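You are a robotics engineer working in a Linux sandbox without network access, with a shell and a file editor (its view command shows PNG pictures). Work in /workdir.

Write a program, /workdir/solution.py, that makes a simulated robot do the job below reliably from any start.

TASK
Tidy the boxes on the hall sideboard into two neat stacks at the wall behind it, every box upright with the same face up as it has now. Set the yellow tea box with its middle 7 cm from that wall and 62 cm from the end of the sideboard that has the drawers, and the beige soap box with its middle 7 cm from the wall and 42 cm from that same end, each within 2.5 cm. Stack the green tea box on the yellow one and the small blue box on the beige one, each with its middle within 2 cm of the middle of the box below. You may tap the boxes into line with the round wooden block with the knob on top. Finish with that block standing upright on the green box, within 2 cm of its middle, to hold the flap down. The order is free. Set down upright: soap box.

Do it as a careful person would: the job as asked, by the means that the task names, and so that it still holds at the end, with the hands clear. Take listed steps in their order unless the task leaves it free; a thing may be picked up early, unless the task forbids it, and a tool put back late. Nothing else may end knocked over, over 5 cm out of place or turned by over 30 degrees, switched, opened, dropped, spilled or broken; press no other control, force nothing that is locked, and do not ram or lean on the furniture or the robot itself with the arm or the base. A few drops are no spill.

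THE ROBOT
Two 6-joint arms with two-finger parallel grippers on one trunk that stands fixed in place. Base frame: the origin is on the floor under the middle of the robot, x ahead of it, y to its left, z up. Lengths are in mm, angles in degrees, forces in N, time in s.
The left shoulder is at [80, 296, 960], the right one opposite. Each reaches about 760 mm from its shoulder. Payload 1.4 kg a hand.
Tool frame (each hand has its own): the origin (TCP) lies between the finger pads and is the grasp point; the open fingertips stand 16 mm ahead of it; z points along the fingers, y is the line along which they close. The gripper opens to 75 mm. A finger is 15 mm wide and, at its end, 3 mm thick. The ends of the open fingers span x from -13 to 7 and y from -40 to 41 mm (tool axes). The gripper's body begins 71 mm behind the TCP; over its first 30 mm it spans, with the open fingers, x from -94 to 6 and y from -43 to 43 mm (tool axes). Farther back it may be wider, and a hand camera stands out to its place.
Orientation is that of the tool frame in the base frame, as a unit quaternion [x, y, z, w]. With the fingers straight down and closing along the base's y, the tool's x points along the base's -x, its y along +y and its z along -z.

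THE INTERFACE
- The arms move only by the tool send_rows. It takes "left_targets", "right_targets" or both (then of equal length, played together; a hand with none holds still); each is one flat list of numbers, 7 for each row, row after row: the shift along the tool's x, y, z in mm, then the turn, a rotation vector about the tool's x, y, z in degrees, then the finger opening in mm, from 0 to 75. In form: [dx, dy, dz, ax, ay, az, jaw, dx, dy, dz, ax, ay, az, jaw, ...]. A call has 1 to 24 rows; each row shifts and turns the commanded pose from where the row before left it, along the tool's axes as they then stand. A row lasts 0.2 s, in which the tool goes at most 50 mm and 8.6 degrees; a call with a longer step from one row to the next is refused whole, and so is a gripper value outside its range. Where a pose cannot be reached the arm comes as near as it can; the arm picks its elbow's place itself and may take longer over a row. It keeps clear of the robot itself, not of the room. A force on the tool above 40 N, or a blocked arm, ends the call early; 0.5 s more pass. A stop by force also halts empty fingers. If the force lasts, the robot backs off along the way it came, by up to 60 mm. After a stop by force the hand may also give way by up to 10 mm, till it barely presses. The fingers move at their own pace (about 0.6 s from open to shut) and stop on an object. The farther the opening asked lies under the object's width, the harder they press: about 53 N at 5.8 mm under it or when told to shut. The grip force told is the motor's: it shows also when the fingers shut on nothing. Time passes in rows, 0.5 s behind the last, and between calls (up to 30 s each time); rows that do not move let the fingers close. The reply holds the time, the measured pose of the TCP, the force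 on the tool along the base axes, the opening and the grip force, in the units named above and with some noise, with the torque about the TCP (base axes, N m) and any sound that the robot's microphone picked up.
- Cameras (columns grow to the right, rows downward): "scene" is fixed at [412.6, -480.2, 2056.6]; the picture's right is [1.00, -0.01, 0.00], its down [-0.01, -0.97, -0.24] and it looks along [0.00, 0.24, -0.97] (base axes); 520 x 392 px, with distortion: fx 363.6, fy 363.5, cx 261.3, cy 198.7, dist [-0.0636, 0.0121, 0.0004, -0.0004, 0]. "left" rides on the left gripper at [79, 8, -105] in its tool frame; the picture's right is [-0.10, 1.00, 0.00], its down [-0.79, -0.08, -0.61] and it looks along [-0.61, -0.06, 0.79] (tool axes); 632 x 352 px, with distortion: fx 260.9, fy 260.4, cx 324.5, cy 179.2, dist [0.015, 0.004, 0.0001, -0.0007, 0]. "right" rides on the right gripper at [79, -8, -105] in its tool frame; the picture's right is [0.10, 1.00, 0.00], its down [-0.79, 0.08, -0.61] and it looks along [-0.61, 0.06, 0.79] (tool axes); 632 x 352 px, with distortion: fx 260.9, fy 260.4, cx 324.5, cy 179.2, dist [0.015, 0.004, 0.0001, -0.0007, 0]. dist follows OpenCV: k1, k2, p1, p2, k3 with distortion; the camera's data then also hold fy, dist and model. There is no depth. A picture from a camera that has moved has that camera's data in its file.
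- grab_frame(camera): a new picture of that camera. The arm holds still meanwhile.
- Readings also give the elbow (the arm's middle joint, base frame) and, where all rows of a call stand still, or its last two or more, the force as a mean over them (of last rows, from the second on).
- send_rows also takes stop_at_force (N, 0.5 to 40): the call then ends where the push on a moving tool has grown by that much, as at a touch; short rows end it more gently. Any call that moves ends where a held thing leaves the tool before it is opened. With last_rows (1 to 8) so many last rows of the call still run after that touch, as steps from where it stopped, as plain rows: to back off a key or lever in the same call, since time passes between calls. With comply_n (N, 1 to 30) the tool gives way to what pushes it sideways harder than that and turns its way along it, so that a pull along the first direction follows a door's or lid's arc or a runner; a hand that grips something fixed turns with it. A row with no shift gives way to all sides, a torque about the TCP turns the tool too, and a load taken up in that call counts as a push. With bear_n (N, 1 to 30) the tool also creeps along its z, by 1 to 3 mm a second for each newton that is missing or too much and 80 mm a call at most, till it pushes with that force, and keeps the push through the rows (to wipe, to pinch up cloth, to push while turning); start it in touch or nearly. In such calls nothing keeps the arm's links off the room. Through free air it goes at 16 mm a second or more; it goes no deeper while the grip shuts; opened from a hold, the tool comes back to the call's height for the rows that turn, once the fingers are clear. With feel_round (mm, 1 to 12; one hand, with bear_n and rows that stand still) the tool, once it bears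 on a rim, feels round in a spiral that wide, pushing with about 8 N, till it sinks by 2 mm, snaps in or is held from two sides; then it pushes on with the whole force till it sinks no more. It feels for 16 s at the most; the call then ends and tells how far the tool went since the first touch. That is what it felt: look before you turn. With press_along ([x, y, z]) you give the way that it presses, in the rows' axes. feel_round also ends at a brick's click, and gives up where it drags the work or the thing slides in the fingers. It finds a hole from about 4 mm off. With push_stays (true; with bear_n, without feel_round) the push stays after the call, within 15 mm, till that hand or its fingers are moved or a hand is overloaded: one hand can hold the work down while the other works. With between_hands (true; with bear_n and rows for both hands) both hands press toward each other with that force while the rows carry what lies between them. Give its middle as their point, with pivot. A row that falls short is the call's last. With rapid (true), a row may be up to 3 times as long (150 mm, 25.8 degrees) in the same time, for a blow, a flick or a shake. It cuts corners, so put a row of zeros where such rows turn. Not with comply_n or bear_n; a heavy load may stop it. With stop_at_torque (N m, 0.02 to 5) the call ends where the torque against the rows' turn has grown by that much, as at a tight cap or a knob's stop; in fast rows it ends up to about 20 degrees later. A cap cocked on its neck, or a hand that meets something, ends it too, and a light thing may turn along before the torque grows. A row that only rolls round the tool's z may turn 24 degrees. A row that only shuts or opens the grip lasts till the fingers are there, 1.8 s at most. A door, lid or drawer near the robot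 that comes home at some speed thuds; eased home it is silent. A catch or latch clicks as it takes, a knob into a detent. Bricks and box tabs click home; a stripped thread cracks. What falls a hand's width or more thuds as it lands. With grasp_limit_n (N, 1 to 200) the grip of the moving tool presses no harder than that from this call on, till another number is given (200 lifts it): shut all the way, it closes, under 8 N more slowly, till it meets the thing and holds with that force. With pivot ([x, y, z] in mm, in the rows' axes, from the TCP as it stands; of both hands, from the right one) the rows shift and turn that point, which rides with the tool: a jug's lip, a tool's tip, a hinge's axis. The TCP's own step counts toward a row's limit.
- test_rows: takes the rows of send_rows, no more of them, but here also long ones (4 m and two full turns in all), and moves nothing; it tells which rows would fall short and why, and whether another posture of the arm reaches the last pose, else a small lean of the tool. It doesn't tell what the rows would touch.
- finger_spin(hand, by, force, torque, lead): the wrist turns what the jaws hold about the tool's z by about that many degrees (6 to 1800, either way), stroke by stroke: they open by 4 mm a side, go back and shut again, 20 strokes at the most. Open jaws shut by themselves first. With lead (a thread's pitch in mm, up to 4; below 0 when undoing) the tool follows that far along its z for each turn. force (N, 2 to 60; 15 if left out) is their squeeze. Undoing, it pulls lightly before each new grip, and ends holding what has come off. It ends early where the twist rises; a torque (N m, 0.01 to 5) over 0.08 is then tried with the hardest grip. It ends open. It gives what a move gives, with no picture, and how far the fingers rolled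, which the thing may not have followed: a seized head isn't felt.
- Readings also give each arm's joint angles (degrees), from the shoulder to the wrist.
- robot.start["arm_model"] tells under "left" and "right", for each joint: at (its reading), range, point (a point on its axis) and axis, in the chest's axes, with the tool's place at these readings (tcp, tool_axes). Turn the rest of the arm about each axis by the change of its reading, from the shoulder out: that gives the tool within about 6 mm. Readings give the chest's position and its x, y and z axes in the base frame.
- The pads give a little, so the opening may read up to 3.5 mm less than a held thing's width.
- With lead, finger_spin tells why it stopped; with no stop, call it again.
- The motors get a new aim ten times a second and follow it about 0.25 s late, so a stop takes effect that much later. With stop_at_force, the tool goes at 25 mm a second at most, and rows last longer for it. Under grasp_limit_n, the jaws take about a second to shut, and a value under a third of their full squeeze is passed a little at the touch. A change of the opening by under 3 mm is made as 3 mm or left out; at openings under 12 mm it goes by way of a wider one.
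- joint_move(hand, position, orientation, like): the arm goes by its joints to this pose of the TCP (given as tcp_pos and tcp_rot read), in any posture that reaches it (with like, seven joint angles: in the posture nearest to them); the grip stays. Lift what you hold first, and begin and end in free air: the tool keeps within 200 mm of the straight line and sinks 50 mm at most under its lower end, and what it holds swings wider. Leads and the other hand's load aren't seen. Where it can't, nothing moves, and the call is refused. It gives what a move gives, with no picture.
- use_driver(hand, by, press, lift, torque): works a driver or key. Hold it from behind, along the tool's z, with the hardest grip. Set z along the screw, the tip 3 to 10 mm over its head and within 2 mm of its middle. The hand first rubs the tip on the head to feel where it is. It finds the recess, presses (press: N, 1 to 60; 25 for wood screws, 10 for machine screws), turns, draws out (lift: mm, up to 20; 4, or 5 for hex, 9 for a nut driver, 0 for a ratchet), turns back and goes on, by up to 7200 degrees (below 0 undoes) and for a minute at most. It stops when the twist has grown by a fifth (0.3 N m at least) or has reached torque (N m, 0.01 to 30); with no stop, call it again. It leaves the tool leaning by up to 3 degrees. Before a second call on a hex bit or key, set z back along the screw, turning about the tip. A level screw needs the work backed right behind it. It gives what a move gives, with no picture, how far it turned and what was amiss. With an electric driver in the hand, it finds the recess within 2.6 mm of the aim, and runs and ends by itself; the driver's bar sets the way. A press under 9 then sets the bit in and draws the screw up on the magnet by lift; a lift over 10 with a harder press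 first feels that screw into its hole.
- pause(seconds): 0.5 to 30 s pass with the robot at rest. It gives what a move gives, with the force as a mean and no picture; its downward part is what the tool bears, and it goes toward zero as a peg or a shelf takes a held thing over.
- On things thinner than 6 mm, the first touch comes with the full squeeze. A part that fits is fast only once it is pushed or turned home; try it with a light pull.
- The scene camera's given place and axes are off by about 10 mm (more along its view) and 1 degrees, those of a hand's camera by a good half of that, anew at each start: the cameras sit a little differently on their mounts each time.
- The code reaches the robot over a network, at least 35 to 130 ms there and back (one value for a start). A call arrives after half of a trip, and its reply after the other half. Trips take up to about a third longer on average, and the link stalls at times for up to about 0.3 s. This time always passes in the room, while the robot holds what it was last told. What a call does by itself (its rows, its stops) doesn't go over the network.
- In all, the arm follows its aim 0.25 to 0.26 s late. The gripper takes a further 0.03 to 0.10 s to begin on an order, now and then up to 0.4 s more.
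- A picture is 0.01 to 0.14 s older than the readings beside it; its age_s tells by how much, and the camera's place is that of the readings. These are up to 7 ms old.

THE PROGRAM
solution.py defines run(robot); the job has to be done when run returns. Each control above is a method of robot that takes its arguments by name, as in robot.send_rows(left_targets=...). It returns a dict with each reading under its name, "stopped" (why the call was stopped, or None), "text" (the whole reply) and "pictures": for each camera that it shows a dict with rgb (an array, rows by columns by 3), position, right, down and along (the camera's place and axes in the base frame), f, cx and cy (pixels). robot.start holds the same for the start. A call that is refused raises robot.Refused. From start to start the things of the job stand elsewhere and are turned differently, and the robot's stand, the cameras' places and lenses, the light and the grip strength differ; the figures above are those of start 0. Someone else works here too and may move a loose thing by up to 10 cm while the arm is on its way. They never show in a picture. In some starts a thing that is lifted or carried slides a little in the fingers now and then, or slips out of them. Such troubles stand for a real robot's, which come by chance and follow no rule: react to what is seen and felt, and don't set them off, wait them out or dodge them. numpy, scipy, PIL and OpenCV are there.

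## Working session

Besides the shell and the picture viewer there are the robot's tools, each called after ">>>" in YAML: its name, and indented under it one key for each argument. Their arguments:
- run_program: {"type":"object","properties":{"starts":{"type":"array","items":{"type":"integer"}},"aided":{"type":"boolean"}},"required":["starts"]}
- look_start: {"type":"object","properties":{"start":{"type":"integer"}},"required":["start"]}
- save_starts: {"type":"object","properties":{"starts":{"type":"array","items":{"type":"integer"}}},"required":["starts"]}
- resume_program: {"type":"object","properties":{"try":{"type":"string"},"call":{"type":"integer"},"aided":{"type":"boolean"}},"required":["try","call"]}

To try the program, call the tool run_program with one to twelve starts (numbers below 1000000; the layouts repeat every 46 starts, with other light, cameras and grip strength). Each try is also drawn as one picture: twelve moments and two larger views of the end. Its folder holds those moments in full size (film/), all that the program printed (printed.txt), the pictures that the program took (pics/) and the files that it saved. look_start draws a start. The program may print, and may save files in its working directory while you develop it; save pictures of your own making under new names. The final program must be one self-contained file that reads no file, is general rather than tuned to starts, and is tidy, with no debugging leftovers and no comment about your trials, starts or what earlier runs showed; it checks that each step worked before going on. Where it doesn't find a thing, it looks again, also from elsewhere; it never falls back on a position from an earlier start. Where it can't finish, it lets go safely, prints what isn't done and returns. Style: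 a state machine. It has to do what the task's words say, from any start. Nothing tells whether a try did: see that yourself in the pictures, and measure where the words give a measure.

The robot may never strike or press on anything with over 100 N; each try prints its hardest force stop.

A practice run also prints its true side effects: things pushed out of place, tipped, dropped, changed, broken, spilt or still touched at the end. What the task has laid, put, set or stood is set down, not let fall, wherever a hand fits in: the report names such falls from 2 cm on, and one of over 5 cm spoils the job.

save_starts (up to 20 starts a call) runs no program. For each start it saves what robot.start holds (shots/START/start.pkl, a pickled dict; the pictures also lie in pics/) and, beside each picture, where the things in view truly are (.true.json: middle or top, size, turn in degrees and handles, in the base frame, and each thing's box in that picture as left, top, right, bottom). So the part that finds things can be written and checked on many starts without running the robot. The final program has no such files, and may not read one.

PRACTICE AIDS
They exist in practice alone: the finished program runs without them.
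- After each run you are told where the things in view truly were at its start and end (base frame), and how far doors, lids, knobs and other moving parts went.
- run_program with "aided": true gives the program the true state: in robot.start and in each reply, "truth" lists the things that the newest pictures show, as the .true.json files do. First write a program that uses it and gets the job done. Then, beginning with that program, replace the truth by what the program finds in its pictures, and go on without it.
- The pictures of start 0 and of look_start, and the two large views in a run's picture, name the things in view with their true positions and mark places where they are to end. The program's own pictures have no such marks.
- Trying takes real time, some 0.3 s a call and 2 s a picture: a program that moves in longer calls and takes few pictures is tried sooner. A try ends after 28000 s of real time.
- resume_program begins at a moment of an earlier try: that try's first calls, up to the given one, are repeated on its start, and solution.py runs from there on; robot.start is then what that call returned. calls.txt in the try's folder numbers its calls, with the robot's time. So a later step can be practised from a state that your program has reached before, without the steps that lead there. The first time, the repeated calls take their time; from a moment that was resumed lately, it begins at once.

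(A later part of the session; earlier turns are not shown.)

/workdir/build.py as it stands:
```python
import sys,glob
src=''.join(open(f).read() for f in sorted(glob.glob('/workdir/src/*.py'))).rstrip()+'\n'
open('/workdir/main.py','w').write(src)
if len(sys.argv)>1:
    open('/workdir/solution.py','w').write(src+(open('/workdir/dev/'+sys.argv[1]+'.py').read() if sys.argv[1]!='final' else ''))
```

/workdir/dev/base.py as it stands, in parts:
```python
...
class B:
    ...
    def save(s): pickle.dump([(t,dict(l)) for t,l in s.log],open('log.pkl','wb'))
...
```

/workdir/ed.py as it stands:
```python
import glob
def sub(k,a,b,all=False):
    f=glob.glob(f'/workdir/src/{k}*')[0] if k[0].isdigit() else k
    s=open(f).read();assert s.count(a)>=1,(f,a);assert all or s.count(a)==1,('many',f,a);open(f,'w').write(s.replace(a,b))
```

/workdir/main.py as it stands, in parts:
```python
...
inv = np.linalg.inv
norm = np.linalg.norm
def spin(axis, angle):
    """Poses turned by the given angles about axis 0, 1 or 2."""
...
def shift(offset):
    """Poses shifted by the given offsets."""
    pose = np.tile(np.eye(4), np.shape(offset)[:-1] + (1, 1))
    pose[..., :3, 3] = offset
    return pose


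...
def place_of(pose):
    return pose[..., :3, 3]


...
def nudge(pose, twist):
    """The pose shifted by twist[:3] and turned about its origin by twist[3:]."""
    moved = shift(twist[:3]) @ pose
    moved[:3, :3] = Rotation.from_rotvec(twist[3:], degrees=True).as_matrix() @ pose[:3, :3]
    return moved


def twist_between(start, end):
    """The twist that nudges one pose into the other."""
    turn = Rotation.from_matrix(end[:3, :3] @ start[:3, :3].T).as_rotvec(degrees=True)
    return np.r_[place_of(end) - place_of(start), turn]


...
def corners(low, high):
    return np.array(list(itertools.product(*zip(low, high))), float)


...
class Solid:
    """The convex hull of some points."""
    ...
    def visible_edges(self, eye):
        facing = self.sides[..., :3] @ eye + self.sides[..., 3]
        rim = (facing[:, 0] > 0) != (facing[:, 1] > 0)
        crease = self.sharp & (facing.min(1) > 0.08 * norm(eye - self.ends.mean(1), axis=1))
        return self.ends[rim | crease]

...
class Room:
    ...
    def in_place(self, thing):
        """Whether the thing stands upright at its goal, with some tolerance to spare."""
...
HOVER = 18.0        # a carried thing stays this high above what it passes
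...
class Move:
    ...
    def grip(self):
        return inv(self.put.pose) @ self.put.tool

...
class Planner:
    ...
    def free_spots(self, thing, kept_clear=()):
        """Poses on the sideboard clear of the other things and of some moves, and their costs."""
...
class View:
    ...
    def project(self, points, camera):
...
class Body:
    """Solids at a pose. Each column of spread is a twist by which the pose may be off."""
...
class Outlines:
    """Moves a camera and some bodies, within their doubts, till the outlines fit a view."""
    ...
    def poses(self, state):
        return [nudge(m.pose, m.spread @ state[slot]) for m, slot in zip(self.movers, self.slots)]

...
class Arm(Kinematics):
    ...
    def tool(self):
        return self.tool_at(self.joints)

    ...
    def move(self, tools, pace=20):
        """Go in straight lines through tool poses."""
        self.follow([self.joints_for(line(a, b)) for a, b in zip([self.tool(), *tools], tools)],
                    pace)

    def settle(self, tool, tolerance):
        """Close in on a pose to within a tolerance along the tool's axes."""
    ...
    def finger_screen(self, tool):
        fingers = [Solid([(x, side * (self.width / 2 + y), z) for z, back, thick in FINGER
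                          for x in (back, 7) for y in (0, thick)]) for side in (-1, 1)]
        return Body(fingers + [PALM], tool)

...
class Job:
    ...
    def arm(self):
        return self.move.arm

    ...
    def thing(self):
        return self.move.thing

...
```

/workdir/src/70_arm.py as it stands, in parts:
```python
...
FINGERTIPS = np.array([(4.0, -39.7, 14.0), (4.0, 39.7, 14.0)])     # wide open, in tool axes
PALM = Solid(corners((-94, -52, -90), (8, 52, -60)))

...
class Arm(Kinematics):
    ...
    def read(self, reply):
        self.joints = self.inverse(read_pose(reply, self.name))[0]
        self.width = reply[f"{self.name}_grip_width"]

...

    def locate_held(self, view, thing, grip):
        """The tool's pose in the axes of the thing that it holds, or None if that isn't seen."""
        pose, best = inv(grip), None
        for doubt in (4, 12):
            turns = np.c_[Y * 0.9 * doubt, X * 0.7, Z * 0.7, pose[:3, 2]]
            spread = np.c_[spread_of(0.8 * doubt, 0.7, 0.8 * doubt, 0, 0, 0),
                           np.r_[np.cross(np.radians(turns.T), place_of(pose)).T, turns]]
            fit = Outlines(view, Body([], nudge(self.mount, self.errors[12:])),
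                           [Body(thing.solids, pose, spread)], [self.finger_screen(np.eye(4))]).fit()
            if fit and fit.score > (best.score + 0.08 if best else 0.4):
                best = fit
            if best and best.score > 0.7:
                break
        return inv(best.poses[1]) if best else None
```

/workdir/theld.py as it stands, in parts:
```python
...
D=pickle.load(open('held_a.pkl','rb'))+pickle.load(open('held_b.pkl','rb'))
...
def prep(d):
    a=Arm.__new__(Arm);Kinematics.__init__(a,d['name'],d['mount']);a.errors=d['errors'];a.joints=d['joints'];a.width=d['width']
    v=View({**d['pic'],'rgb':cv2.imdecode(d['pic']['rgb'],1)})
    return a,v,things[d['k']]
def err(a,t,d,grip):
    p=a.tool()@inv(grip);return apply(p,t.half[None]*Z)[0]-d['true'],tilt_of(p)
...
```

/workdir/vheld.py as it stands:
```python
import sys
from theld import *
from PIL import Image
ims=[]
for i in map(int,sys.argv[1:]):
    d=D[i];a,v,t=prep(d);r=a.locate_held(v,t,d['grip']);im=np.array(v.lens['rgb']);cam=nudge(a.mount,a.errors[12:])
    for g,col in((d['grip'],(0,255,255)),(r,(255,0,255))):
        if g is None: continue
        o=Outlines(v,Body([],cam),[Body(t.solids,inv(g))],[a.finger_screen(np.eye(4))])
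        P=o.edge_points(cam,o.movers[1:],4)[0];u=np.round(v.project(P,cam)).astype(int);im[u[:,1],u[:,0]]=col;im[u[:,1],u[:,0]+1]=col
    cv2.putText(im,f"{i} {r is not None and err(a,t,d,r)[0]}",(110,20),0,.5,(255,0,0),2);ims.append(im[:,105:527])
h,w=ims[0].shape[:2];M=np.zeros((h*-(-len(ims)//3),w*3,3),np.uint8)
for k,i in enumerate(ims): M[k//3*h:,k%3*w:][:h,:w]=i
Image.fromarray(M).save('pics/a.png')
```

View /workdir/pics/a.png

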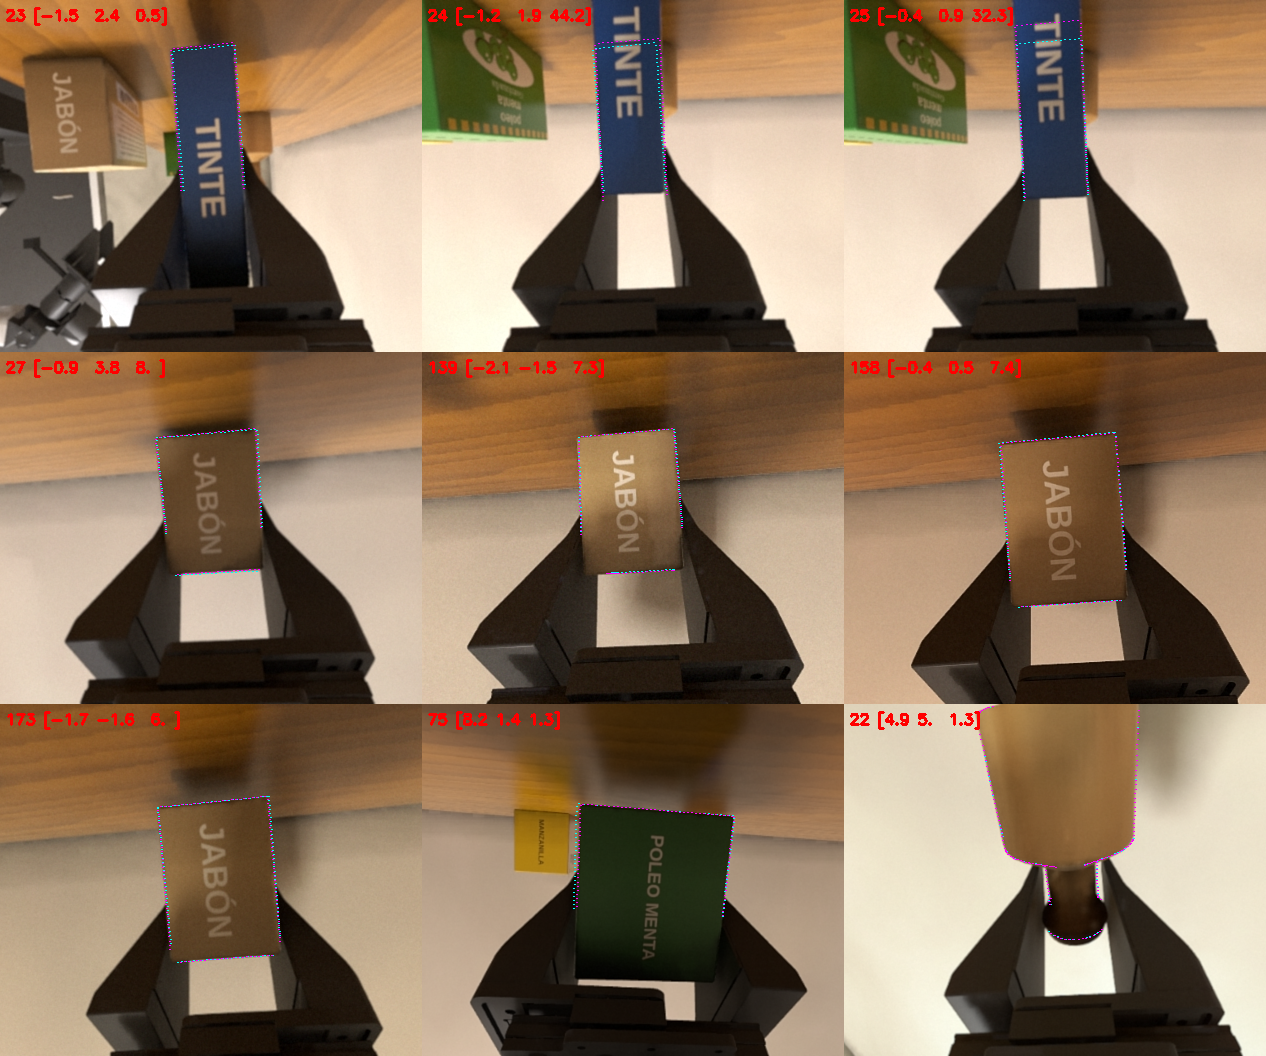

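```bash
cd /workdir && export OMP_NUM_THREADS=1 && python - <<'E'
from theld import *
from PIL import Image
for i,d in enumerate(D):
    if d['k']==0 and d['got'] is not None:
        a,v,t=prep(d);p=a.tool()@inv(d['got']);e,tl=err(a,t,d,d['got'])
        print(i,d['run'][4:],d['call'],e,'pitch est %.1f'%np.degrees(np.arcsin(-p[2,0])),'true',d['tilt'],'x %.0f'%d['true'][0],'z %.0f'%(d['true'][2]-920),'dpiv %.1f'%twist_between(d['grip'],d['got'])[4], 'b%.0f'%d['got'][0,3])
ims=[]
for i in (75,23,158):
    d=D[i];a,v,t=prep(d);im=np.array(v.lens['rgb']);cam=nudge(a.mount,a.errors[12:])
    for s in a.finger_screen(np.eye(4)).solids:
        for e in s.visible_edges(place_of(cam)):
            u=np.round(v.project(np.linspace(*e,30),cam)).astype(np.int32);cv2.polylines(im,[u],False,(0,255,255))
    ims.append(im[:,105:527])
Image.fromarray(np.hstack(ims)).save('pics/a.png')
E
```

```text
0 start1 31 [0.9 3.6 2. ] pitch est -2.5 true 0 x 581 z 16 dpiv 2.4 b-7
1 start1 35 [-1.   2.9  3.5] pitch est 0.4 true 4 x 605 z 9 dpiv 0.8 b-7
26 start24 71 [-3.   2.   0.5] pitch est 0.2 true 0 x 424 z 15 dpiv -0.1 b-28
27 start24 78 [-0.9  3.8  8. ] pitch est 0.7 true 0 x 711 z 6 dpiv 0.3 b-28
45 start7 58 [-1.5  2.2  1.4] pitch est -1.8 true 0 x 526 z 15 dpiv 2.0 b0
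46 start7 62 [ 1.3 -0.9  2.4] pitch est -0.5 true 2 x 543 z 17 dpiv 0.7 b-0
47 start7 81 [1.3 0.5 3. ] pitch est -1.9 true 1 x 544 z 13 dpiv 2.7 b-10
48 start7 84 [0.2 1.9 3.3] pitch est -3.3 true 0 x 665 z 17 dpiv 0.6 b-10
64 start3 58 [-2.8  1.   0.8] pitch est 0.3 true 0 x 504 z 15 dpiv -0.1 b-18
65 start3 62 [-1.7 -0.6  4.2] pitch est -2.9 true 0 x 674 z 22 dpiv 2.5 b-17
83 start4 57 [0.6 3.9 1.1] pitch est -0.8 true 0 x 501 z 16 dpiv 0.9 b4
84 start4 61 [1.  0.7 2.1] pitch est 0.1 true 1 x 500 z 11 dpiv 0.6 b4
85 start4 81 [-0.   2.9  3.4] pitch est -2.6 true 1 x 500 z 14 dpiv 3.3 b-8
86 start4 84 [-2.1  1.   4. ] pitch est 0.2 true 4 x 658 z 16 dpiv -0.0 b-8
100 start5 40 [-2.6 -0.6  0.7] pitch est -1.0 true 0 x 366 z 17 dpiv 1.0 b-1
101 start5 44 [-2.2 -5.   3.5] pitch est -3.1 true 1 x 663 z 12 dpiv 3.1 b-0
119 start8 59 [0.5 3.4 0.5] pitch est -1.4 true 1 x 573 z 18 dpiv 1.2 b0
120 start8 63 [ 1.3 -0.2  1.6] pitch est -1.0 true 1 x 572 z 18 dpiv 0.8 b0
121 start8 84 [0.1 1.  3.3] pitch est -1.7 true 0 x 571 z 12 dpiv 1.9 b-0
122 start8 88 [ 2.9 -1.6  2.3] pitch est -0.7 true 1 x 677 z 21 dpiv 0.1 b-0
138 start9 55 [-3.9  3.4  4.9] pitch est -4.6 true 1 x 461 z 14 dpiv 4.7 b-27
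139 start9 59 [-2.1 -1.5  7.3] pitch est -0.5 true 8 x 662 z 14 dpiv 0.7 b-28
157 start10 56 [-3.4  2.1  1.3] pitch est -1.5 true 0 x 386 z 17 dpiv 1.4 b-12
158 start10 60 [-0.4  0.5  7.4] pitch est -1.2 true 2 x 671 z 14 dpiv 1.1 b-12
172 start32 32 [-3.9 -1.5  0.2] pitch est 0.9 true 1 x 418 z 15 dpiv -0.7 b-9
173 start32 36 [-1.7 -1.6  6. ] pitch est -2.8 true 1 x 725 z 18 dpiv 3.0 b-9
```

View /workdir/pics/a.png

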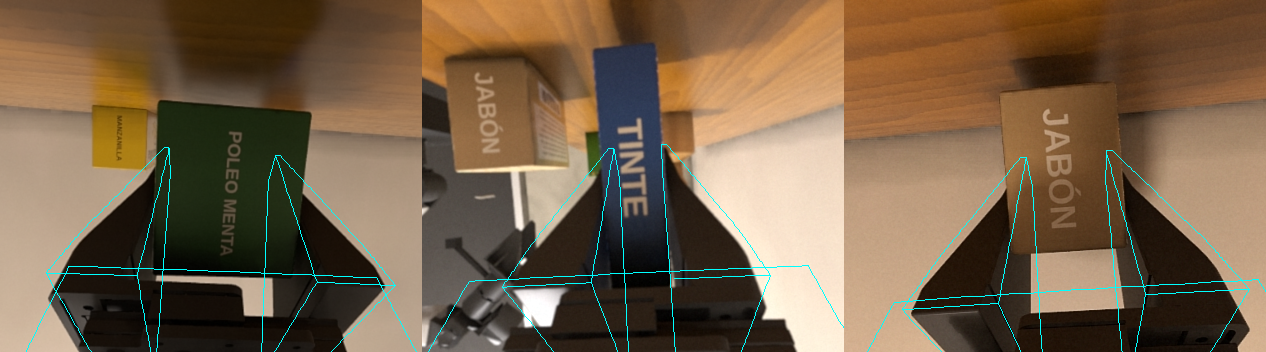

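```bash
cd /workdir && export OMP_NUM_THREADS=1 && python - <<'E'
from ed import sub
s=open('src/70_arm.py').read()
i=s.index('    def locate_held')
s=s[:i]+'''    def locate_held(self, view, thing, grip):
        """The tool's pose in the axes of the thing that it holds, or None if that isn't seen.

        The thing may have slid down between the pads, or swung about them.
        """
        camera = Body([], nudge(self.mount, self.errors[12:]))
        down = -self.tool()[2, :3]
        trials = [(slide, 0, 1.2) for slide in np.arange(0, thing.size[2] - grip[2, 3] + 8, 8)]
        trials += [(slide, swing, 6) for slide in (0, 14) for swing in (-28, -14, 14, 28)]
        best, most = None, 12.0
        for slide, swing, doubt in trials:
            pose = spin(1, swing) @ shift(slide * down) @ inv(grip)
            turns = np.c_[Y * doubt, X * 0.7, Z * 0.7, pose[:3, 2]]
            spread = np.c_[np.c_[4 * down, 2.5 * np.cross(Y, down), 0.7 * Y],
                           np.cross(np.radians(turns.T), place_of(pose)).T]
            body = Body(thing.solids, pose, np.r_[spread, np.c_[np.zeros((3, 3)), turns]])
            fit = Outlines(view, camera, [body], [self.finger_screen(np.eye(4))], 3).fit(tries=2)
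            if fit and fit.score > 0.4:
                merit = (fit.found[0] - 0.4 * fit.sought[0] - 0.5 * fit.steps[1] @ fit.steps[1]
                         - 3 * (slide > 0) - 12 * (swing != 0))
                if merit > most:
                    best, most = inv(fit.poses[1]), merit
        return best
'''
s=s.replace("PALM = Solid(corners((-94, -52, -90), (8, 52, -60)))","PALM = Solid(corners((-94, -52, -90), (5, 52, -65)))")
open('src/70_arm.py','w').write(s)
E
python build.py; time (python theld.py 0 0 & python theld.py 1 0; wait)
```

```text
27 012_start24 78 beige soap box 0.0 [-1.   3.8  7.9] 1 0
65 012_start3 62 beige soap box 0.0 [-6.8 -0.2 -9.9] 20 0
75 012_start3 177 green tea box 0.0 [7.6 1.  2.2] 2 0
129 012_start8 162 yellow tea box 0.0 [-1.1  1.6  5.8] 1 2
139 012_start9 59 beige soap box 0.0 [-2.1 -1.3  7.3] 1 8
rms [2.2 2.  2.4] mean [0.5 1.  1.1] 1.161798283928319
10 012_start1 127 small blue box 0.0 [1.2 4.3 6.3] 30 37
12 012_start1 133 small blue box 0.0 [-1.9  2.7  6.3] 1 9
22 012_start1 231 wooden block 0.0 [5.  5.  1.3] 1 1
26 012_start24 71 beige soap box 0.0 [-3.1  7.1 -7.9] 13 0
76 012_start3 180 green tea box 0.0 [7.8 1.2 1.2] 0 2
158 012_start10 60 beige soap box 0.0 [-0.4  0.6  7.1] 1 2
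rms [2.2 2.2 2.3] mean [0.3 1.3 1. ] 1.166680080195268
real	1m52.603s
user	3m34.808s
sys	0m0.693s
```

```bash
cd /workdir && export OMP_NUM_THREADS=1 && python vheld.py 65 26 12 10 24 2 & cd /workdir && OMP_NUM_THREADS=1 python theld.py 0 13 27; wait
```

```text
12 012_start1 133 small blue box 13.0 [-1.9  2.7  6.3] 1 9
12 012_start1 133 small blue box 27.0 [-1.9  2.8  6.3] 1 9
22 012_start1 231 wooden block 13.0 [5.  5.  1.3] 1 1
22 012_start1 231 wooden block 27.0 [5.  5.  1.3] 1 1
26 012_start24 71 beige soap box 13.0 [-2.9  7.  -7.9] 13 0
76 012_start3 180 green tea box 13.0 [7.8 1.2 1.2] 0 2
76 012_start3 180 green tea box 27.0 [7.8 1.2 1.2] 0 2
158 012_start10 60 beige soap box 13.0 [-0.4  0.6  7.3] 1 2
158 012_start10 60 beige soap box 27.0 [-0.4  0.6  7.1] 1 2
rms [2.3 2.2 2.1] mean [0.3 1.2 0.9] 1.1862085435701453
```

View /workdir/pics/a.png

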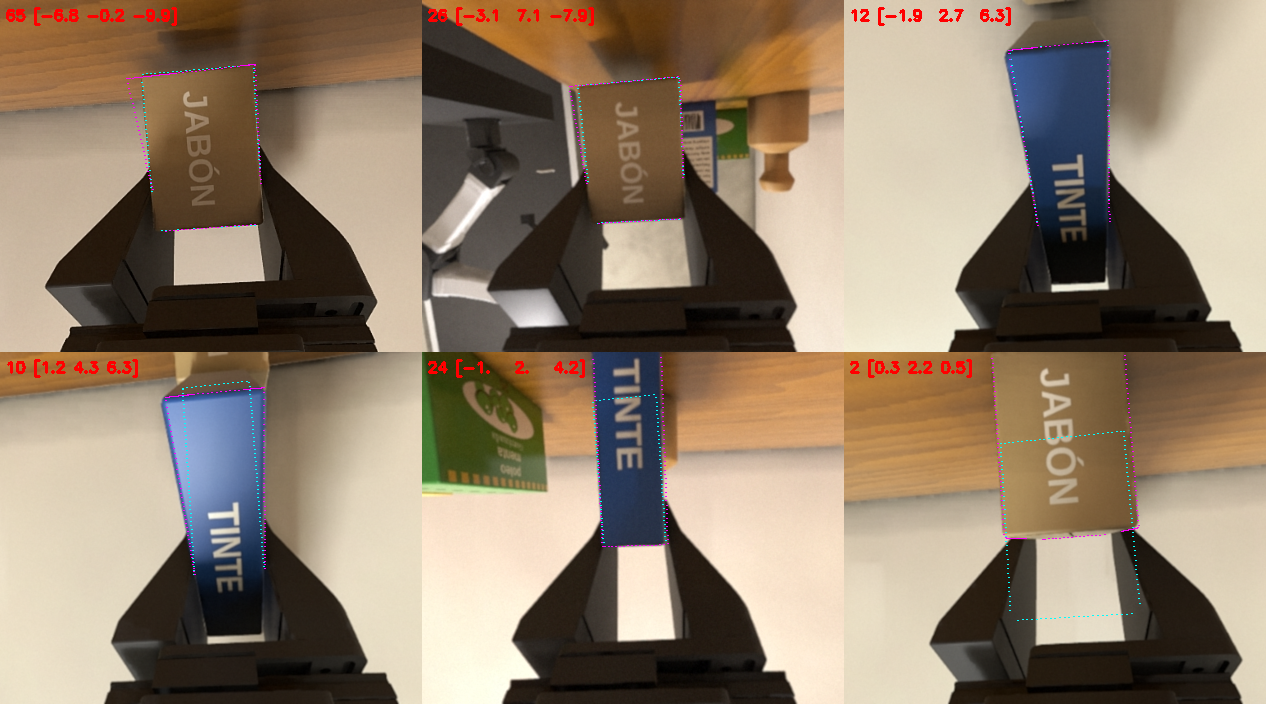

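```bash
cd /workdir && export OMP_NUM_THREADS=1 && python - <<'E'
from theld import *
import main
F=[]
f=Outlines.fit
def g(s,*a,**k):
    r=f(s,*a,**k);F.append(r);return r
Outlines.fit=g
for i in (65,26,10,12,24,2,8,22,75,40):
    d=D[i];a,v,t=prep(d);F.clear();a.locate_held(v,t,d['grip'])
    print(i,' '.join(f'{r.score:.2f}/{r.found[0]:.0f}' if r else '-' for r in F[:-8]),'|',' '.join(f'{r.score:.2f}/{r.found[0]:.0f}' if r else '-' for r in F[-8:]))
E
```

```text
65 0.69/103 0.67/102 0.76/124 0.53/98 | 0.67/120 0.75/120 0.71/105 0.70/177 0.32/74 0.71/119 0.69/103 0.71/179
26 0.83/111 0.81/108 0.78/108 0.40/63 | 0.72/103 0.80/110 0.68/93 0.73/168 0.26/53 0.77/108 0.74/102 0.71/168
10 0.23/36 0.20/33 0.25/49 0.14/25 0.15/28 0.11/20 0.15/26 | 0.24/56 0.26/54 0.84/200 0.85/200 0.20/48 0.16/33 0.68/198 0.73/204
12 0.79/183 0.78/183 0.62/93 0.57/83 0.51/80 0.55/82 0.64/96 | 0.45/65 0.78/183 0.66/182 0.65/184 0.33/56 0.65/102 0.66/185 0.62/185
24 0.78/104 0.78/105 0.75/103 0.72/111 0.89/128 0.68/101 0.82/124 | 0.49/86 0.67/107 0.72/92 0.69/119 0.42/75 0.74/105 0.75/121 0.34/51
2 0.38/80 0.75/145 0.79/145 0.81/145 0.81/145 0.79/145 | 0.17/43 0.68/141 0.34/71 0.25/53 0.62/124 0.77/143 0.76/142 0.13/38
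8 0.83/137 0.85/137 0.86/138 0.84/136 0.75/118 0.70/107 0.76/96 | 0.78/129 0.79/122 0.89/157 0.32/51 0.80/140 0.93/159 0.81/137 0.68/119
22 0.74/165 0.72/165 0.69/163 0.65/163 0.28/51 | 0.47/105 0.64/145 0.72/165 0.47/113 0.29/59 0.60/143 0.72/170 0.55/143
75 0.92/154 0.91/154 0.88/154 0.40/77 0.36/75 0.30/69 | 0.70/121 0.92/156 0.74/130 0.69/185 0.66/122 0.89/156 0.73/131 0.70/207
40 0.77/198 0.76/197 0.73/197 0.33/74 0.30/56 | 0.70/194 0.75/194 0.77/200 0.31/68 0.27/54 0.70/193 0.58/158 0.33/77
```

```bash
cd /workdir && export OMP_NUM_THREADS=1 && python - <<'E'
from ed import sub
sub('70','''            if fit and fit.score > 0.4:
                merit = (fit.found[0] - 0.4 * fit.sought[0] - 0.5 * fit.steps[1] @ fit.steps[1]
                         - 3 * (slide > 0) - 12 * (swing != 0))
                if merit > most:
                    best, most = inv(fit.poses[1]), merit
''','''            merit = fit.score - 0.02 * (slide > 0) - 0.15 * (swing != 0) if fit else 0
            if merit > most:
                best, most = inv(fit.poses[1]), merit
''')
sub('70','best, most = None, 12.0','best, most = None, 0.45')
E
python build.py; time (python theld.py 0 0 19 & python theld.py 1 0 19; wait)
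```

```text
11 012_start1 130 small blue box 0.0 [-1.6  0.4  5. ] 0 9
11 012_start1 130 small blue box 19.0 [-1.6  0.4  5. ] 0 9
27 012_start24 78 beige soap box 0.0 [-1.   3.8  7.9] 1 0
75 012_start3 177 green tea box 0.0 [7.6 1.  2.2] 2 0
75 012_start3 177 green tea box 19.0 [7.6 1.1 2.2] 2 0
129 012_start8 162 yellow tea box 0.0 [-1.1  1.6  5.8] 1 2
129 012_start8 162 yellow tea box 19.0 [-1.1  1.6  5.8] 1 2
139 012_start9 59 beige soap box 0.0 [-2.1 -1.3  7.3] 1 8
139 012_start9 59 beige soap box 19.0 [-2.1 -1.4  7.3] 1 8
rms [2.  2.  2.1] mean [0.5 0.9 1.2] 1.0152492177101873
10 012_start1 127 small blue box 0.0 [1.2 4.3 6.3] 30 37
12 012_start1 133 small blue box 0.0 [-1.9  2.7  6.3] 1 9
12 012_start1 133 small blue box 19.0 [-1.9  2.7  6.3] 1 9
22 012_start1 231 wooden block 0.0 [5.  5.  1.3] 1 1
22 012_start1 231 wooden block 19.0 [5.  5.  1.3] 1 1
76 012_start3 180 green tea box 0.0 [7.8 1.2 1.2] 0 2
76 012_start3 180 green tea box 19.0 [7.8 1.2 1.2] 0 2
158 012_start10 60 beige soap box 0.0 [-0.4  0.6  7.1] 1 2
158 012_start10 60 beige soap box 19.0 [-0.4  0.6  7. ] 1 2
rms [2.3 2.1 2. ] mean [0.3 1.2 0.9] 1.0188314065020134
real	3m11.991s
user	6m17.432s
sys	0m0.549s
```

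```bash
cd /workdir && for s in 4 10 24 9; do echo == $s; awk '/CHOOSE -> APPROACH soap/{f=1} f&&/CARRY -> SET_DOWN True/{p=1} p{print} p&&/RELEASE -> WITH/{exit}' runs/012_start$s/out.txt | grep -v chk | cut -c1-130; done
```

```text
== 4
[ 85 138.2] CARRY -> SET_DOWN True [657.1 139.3 890. ] grip[-8.2  0.  35.7] p39
[ 86 141.2]    go l 6 [650.7 138.6 932.3] err [ 2.4 -1.   3.3] F [4.1, -1.6, -1.1] w 41.9 28.8
[ 87 143.3]    go l 6 [653.1 138.2 930.5] err [ 4.3 -1.2  6.9] F [4.8, -2.0, 0.9] w 41.9 29.1
[ 88 145.1]    go l 6 [654.2 137.9 929.8] err [ 5.5 -1.5 10.2] F [4.4, -2.1, 1.7] w 41.9 29.6
[ 88 145.1] SET_DOWN -> RELEASE 
[ 89 147.1]    go l 2 [654.3 137.4 930.1] err [ 5.6 -2.  10.5] F [-0.7, 0.6, -0.8] w 74.8 0.1
[ 90 149.6]    go l 10 [593.5 137.5 974.8] err [ 0.9  0.7 -6.1] F [5.7, -1.8, 0.4] w 74.8 0.1
[ 91 149.6]    loc l sc0.87 n209 soap0.85 e[1.3 0.9 0. ] y0 tilt 0/0
[ 91 149.6] RELEASE -> WITHDRAW 
== 10
[ 61  96.5] CARRY -> SET_DOWN True [670.8  84.9 890. ] grip[-12.4   0.3  35.3] p39
[ 62  99.0]    go l 6 [657.4  85.5 933.2] err [-0.6  0.   4.7] F [-4.5, 1.3, -2.8] w 41.9 29.5
[ 63 100.7]    go l 6 [659.6  85.  929.5] err [ 1.2 -0.2  6.3] F [-5.7, 2.2, -0.8] w 41.9 29.4
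[ 64 102.6]    go l 6 [661.5  83.4 929. ] err [ 3.1 -1.8  9.9] F [7.4, -3.4, 3.1] w 41.9 29.5
[ 64 102.6] SET_DOWN -> RELEASE 
[ 65 104.1]    go l 2 [661.7  84.4 929.1] err [ 3.3 -0.7 10. ] F [0.0, 0.2, -0.1] w 74.8 0.1
[ 66 106.7]    go l 10 [598.   85.8 973. ] err [-1.2  1.3 -6.2] F [-2.0, 2.5, -1.6] w 74.8 0.2
[ 67 106.7]    loc l sc0.84 n211 soap0.78 e[1.6 1.9 0. ] y0 tilt 0/0
[ 67 106.7] RELEASE -> WITHDRAW 
== 24
[ 79 141.1] CARRY -> SET_DOWN True [706.6  18.6 890. ] grip[-28.1   0.1  41.8] p31
[ 80 143.9]    go l 5 [676.1  21.  937.7] err [ -1.8   1.9 -11.8] F [-2.0, 1.5, -6.3] w 41.8 26.4
[ 81 145.6]    go l 5 [678.3  16.9 963.5] err [-0.1 -2.  14.5] F [7.3, -4.0, -1.0] w 41.8 27.1
[ 82 147.1]    go l 5 [679.5  19.9 945.4] err [ 1.4  0.8 -3.7] F [-10.5, 3.6, -4.9] w 41.8 25.9
[ 83 148.8]    go l 5 [677.4  17.9 926.7] err [-0.6 -1.3 -8.6] F [-4.6, 2.3, -3.7] w 41.8 26.9
[ 84 150.4]    go l 5 [676.1  19.2 924.5] err [-2.3  0.5 -5.5] F [-8.5, 3.6, -2.2] w 41.8 26.9
[ 84 150.4] SET_DOWN -> RELEASE 
[ 85 151.5]    go l 2 [676.5  19.3 925.5] err [-1.9  0.6 -4.5] F [-5.6, 3.5, -2.1] w 74.9 0.1
[ 86 153.9]    go l 9 [624.6  21.4 947.9] err [-0.   2.3 -8.2] F [2.4, -1.1, -0.4] w 74.9 0.2
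[ 87 153.9]    loc l sc0.80 n197 soap0.92 bloc0.64 e[-1.1  3.5  0. ] y3 tilt 0/0
[ 87 153.9] RELEASE -> WITHDRAW 
== 9
[ 60 101.3] CARRY -> SET_DOWN True [661.1 126.5 890. ] grip[-27.5  -0.1  37.5] p47
[ 61 104.5]    go l 6 [636.4 126.7 937.8] err [3.4 0.  6.9] F [-6.3, 2.3, -4.3] w 41.8 30.1
[ 62 106.6]    go l 7 [639.1 125.4 934.9] err [ 5.7 -1.   9.4] F [1.9, -0.6, 2.7] w 41.8 30.0
[ 63 108.6]    go l 7 [639.7 126.3 934. ] err [ 6.3 -0.1 12.5] F [-3.8, 1.0, 0.8] w 41.8 30.0
[ 63 108.6] SET_DOWN -> RELEASE 
[ 64 109.8]    go l 2 [636.3 127.  931.6] err [ 2.8  0.6 10.1] F [-4.4, 1.3, 0.0] w 74.8 0.0
[ 65 112.2]    go l 9 [588.2 127.5 977.4] err [-0.6  0.6 -5.6] F [1.1, -0.7, 0.2] w 74.8 0.0
[ 66 112.2]    loc l sc0.79 n276 soap0.89 blue0.91 bloc0.37 e[2.1 0.9 0. ] y0 tilt 0/0
[ 66 112.2] RELEASE -> WITHDRAW 
```

```bash
cd /workdir && export OMP_NUM_THREADS=1 && python - <<'E'
from ed import sub
sub('70','''            if attempt:
                self.bias''','''            if attempt and norm(off[:3]) > 18:
                return
            if attempt:
                self.bias''')
sub('70','"""Close in on a pose to within a tolerance along the tool\'s axes."""','"""Close in on a pose to within a tolerance along the tool\'s axes, unless held back."""')
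sub('40','''        elif thing.support is None or self.room.in_place(thing.support):
''','''        elif thing.support is None or secure and self.room.in_place(thing.support):
''')
sub('40','''        spots, spot_cost = self.free_spots(thing)
        options''','''        secure = thing.size[2] - grip[2, 3] > 9
        spots, spot_cost = self.free_spots(thing)
        options''')
sub('40','''        return None


    def onward''','''        return None

    def onward''')
sub('80','''        lifted = shift(HOVER * Z) @ arm.tool()
        arm.move([lifted], pace=8)
        arm.settle(lifted, (5, 5, 5))
''','''        arm.move([shift(HOVER * Z) @ arm.tool()], pace=8)
''')
E
python build.py wrap
```

```text
(no output)
```

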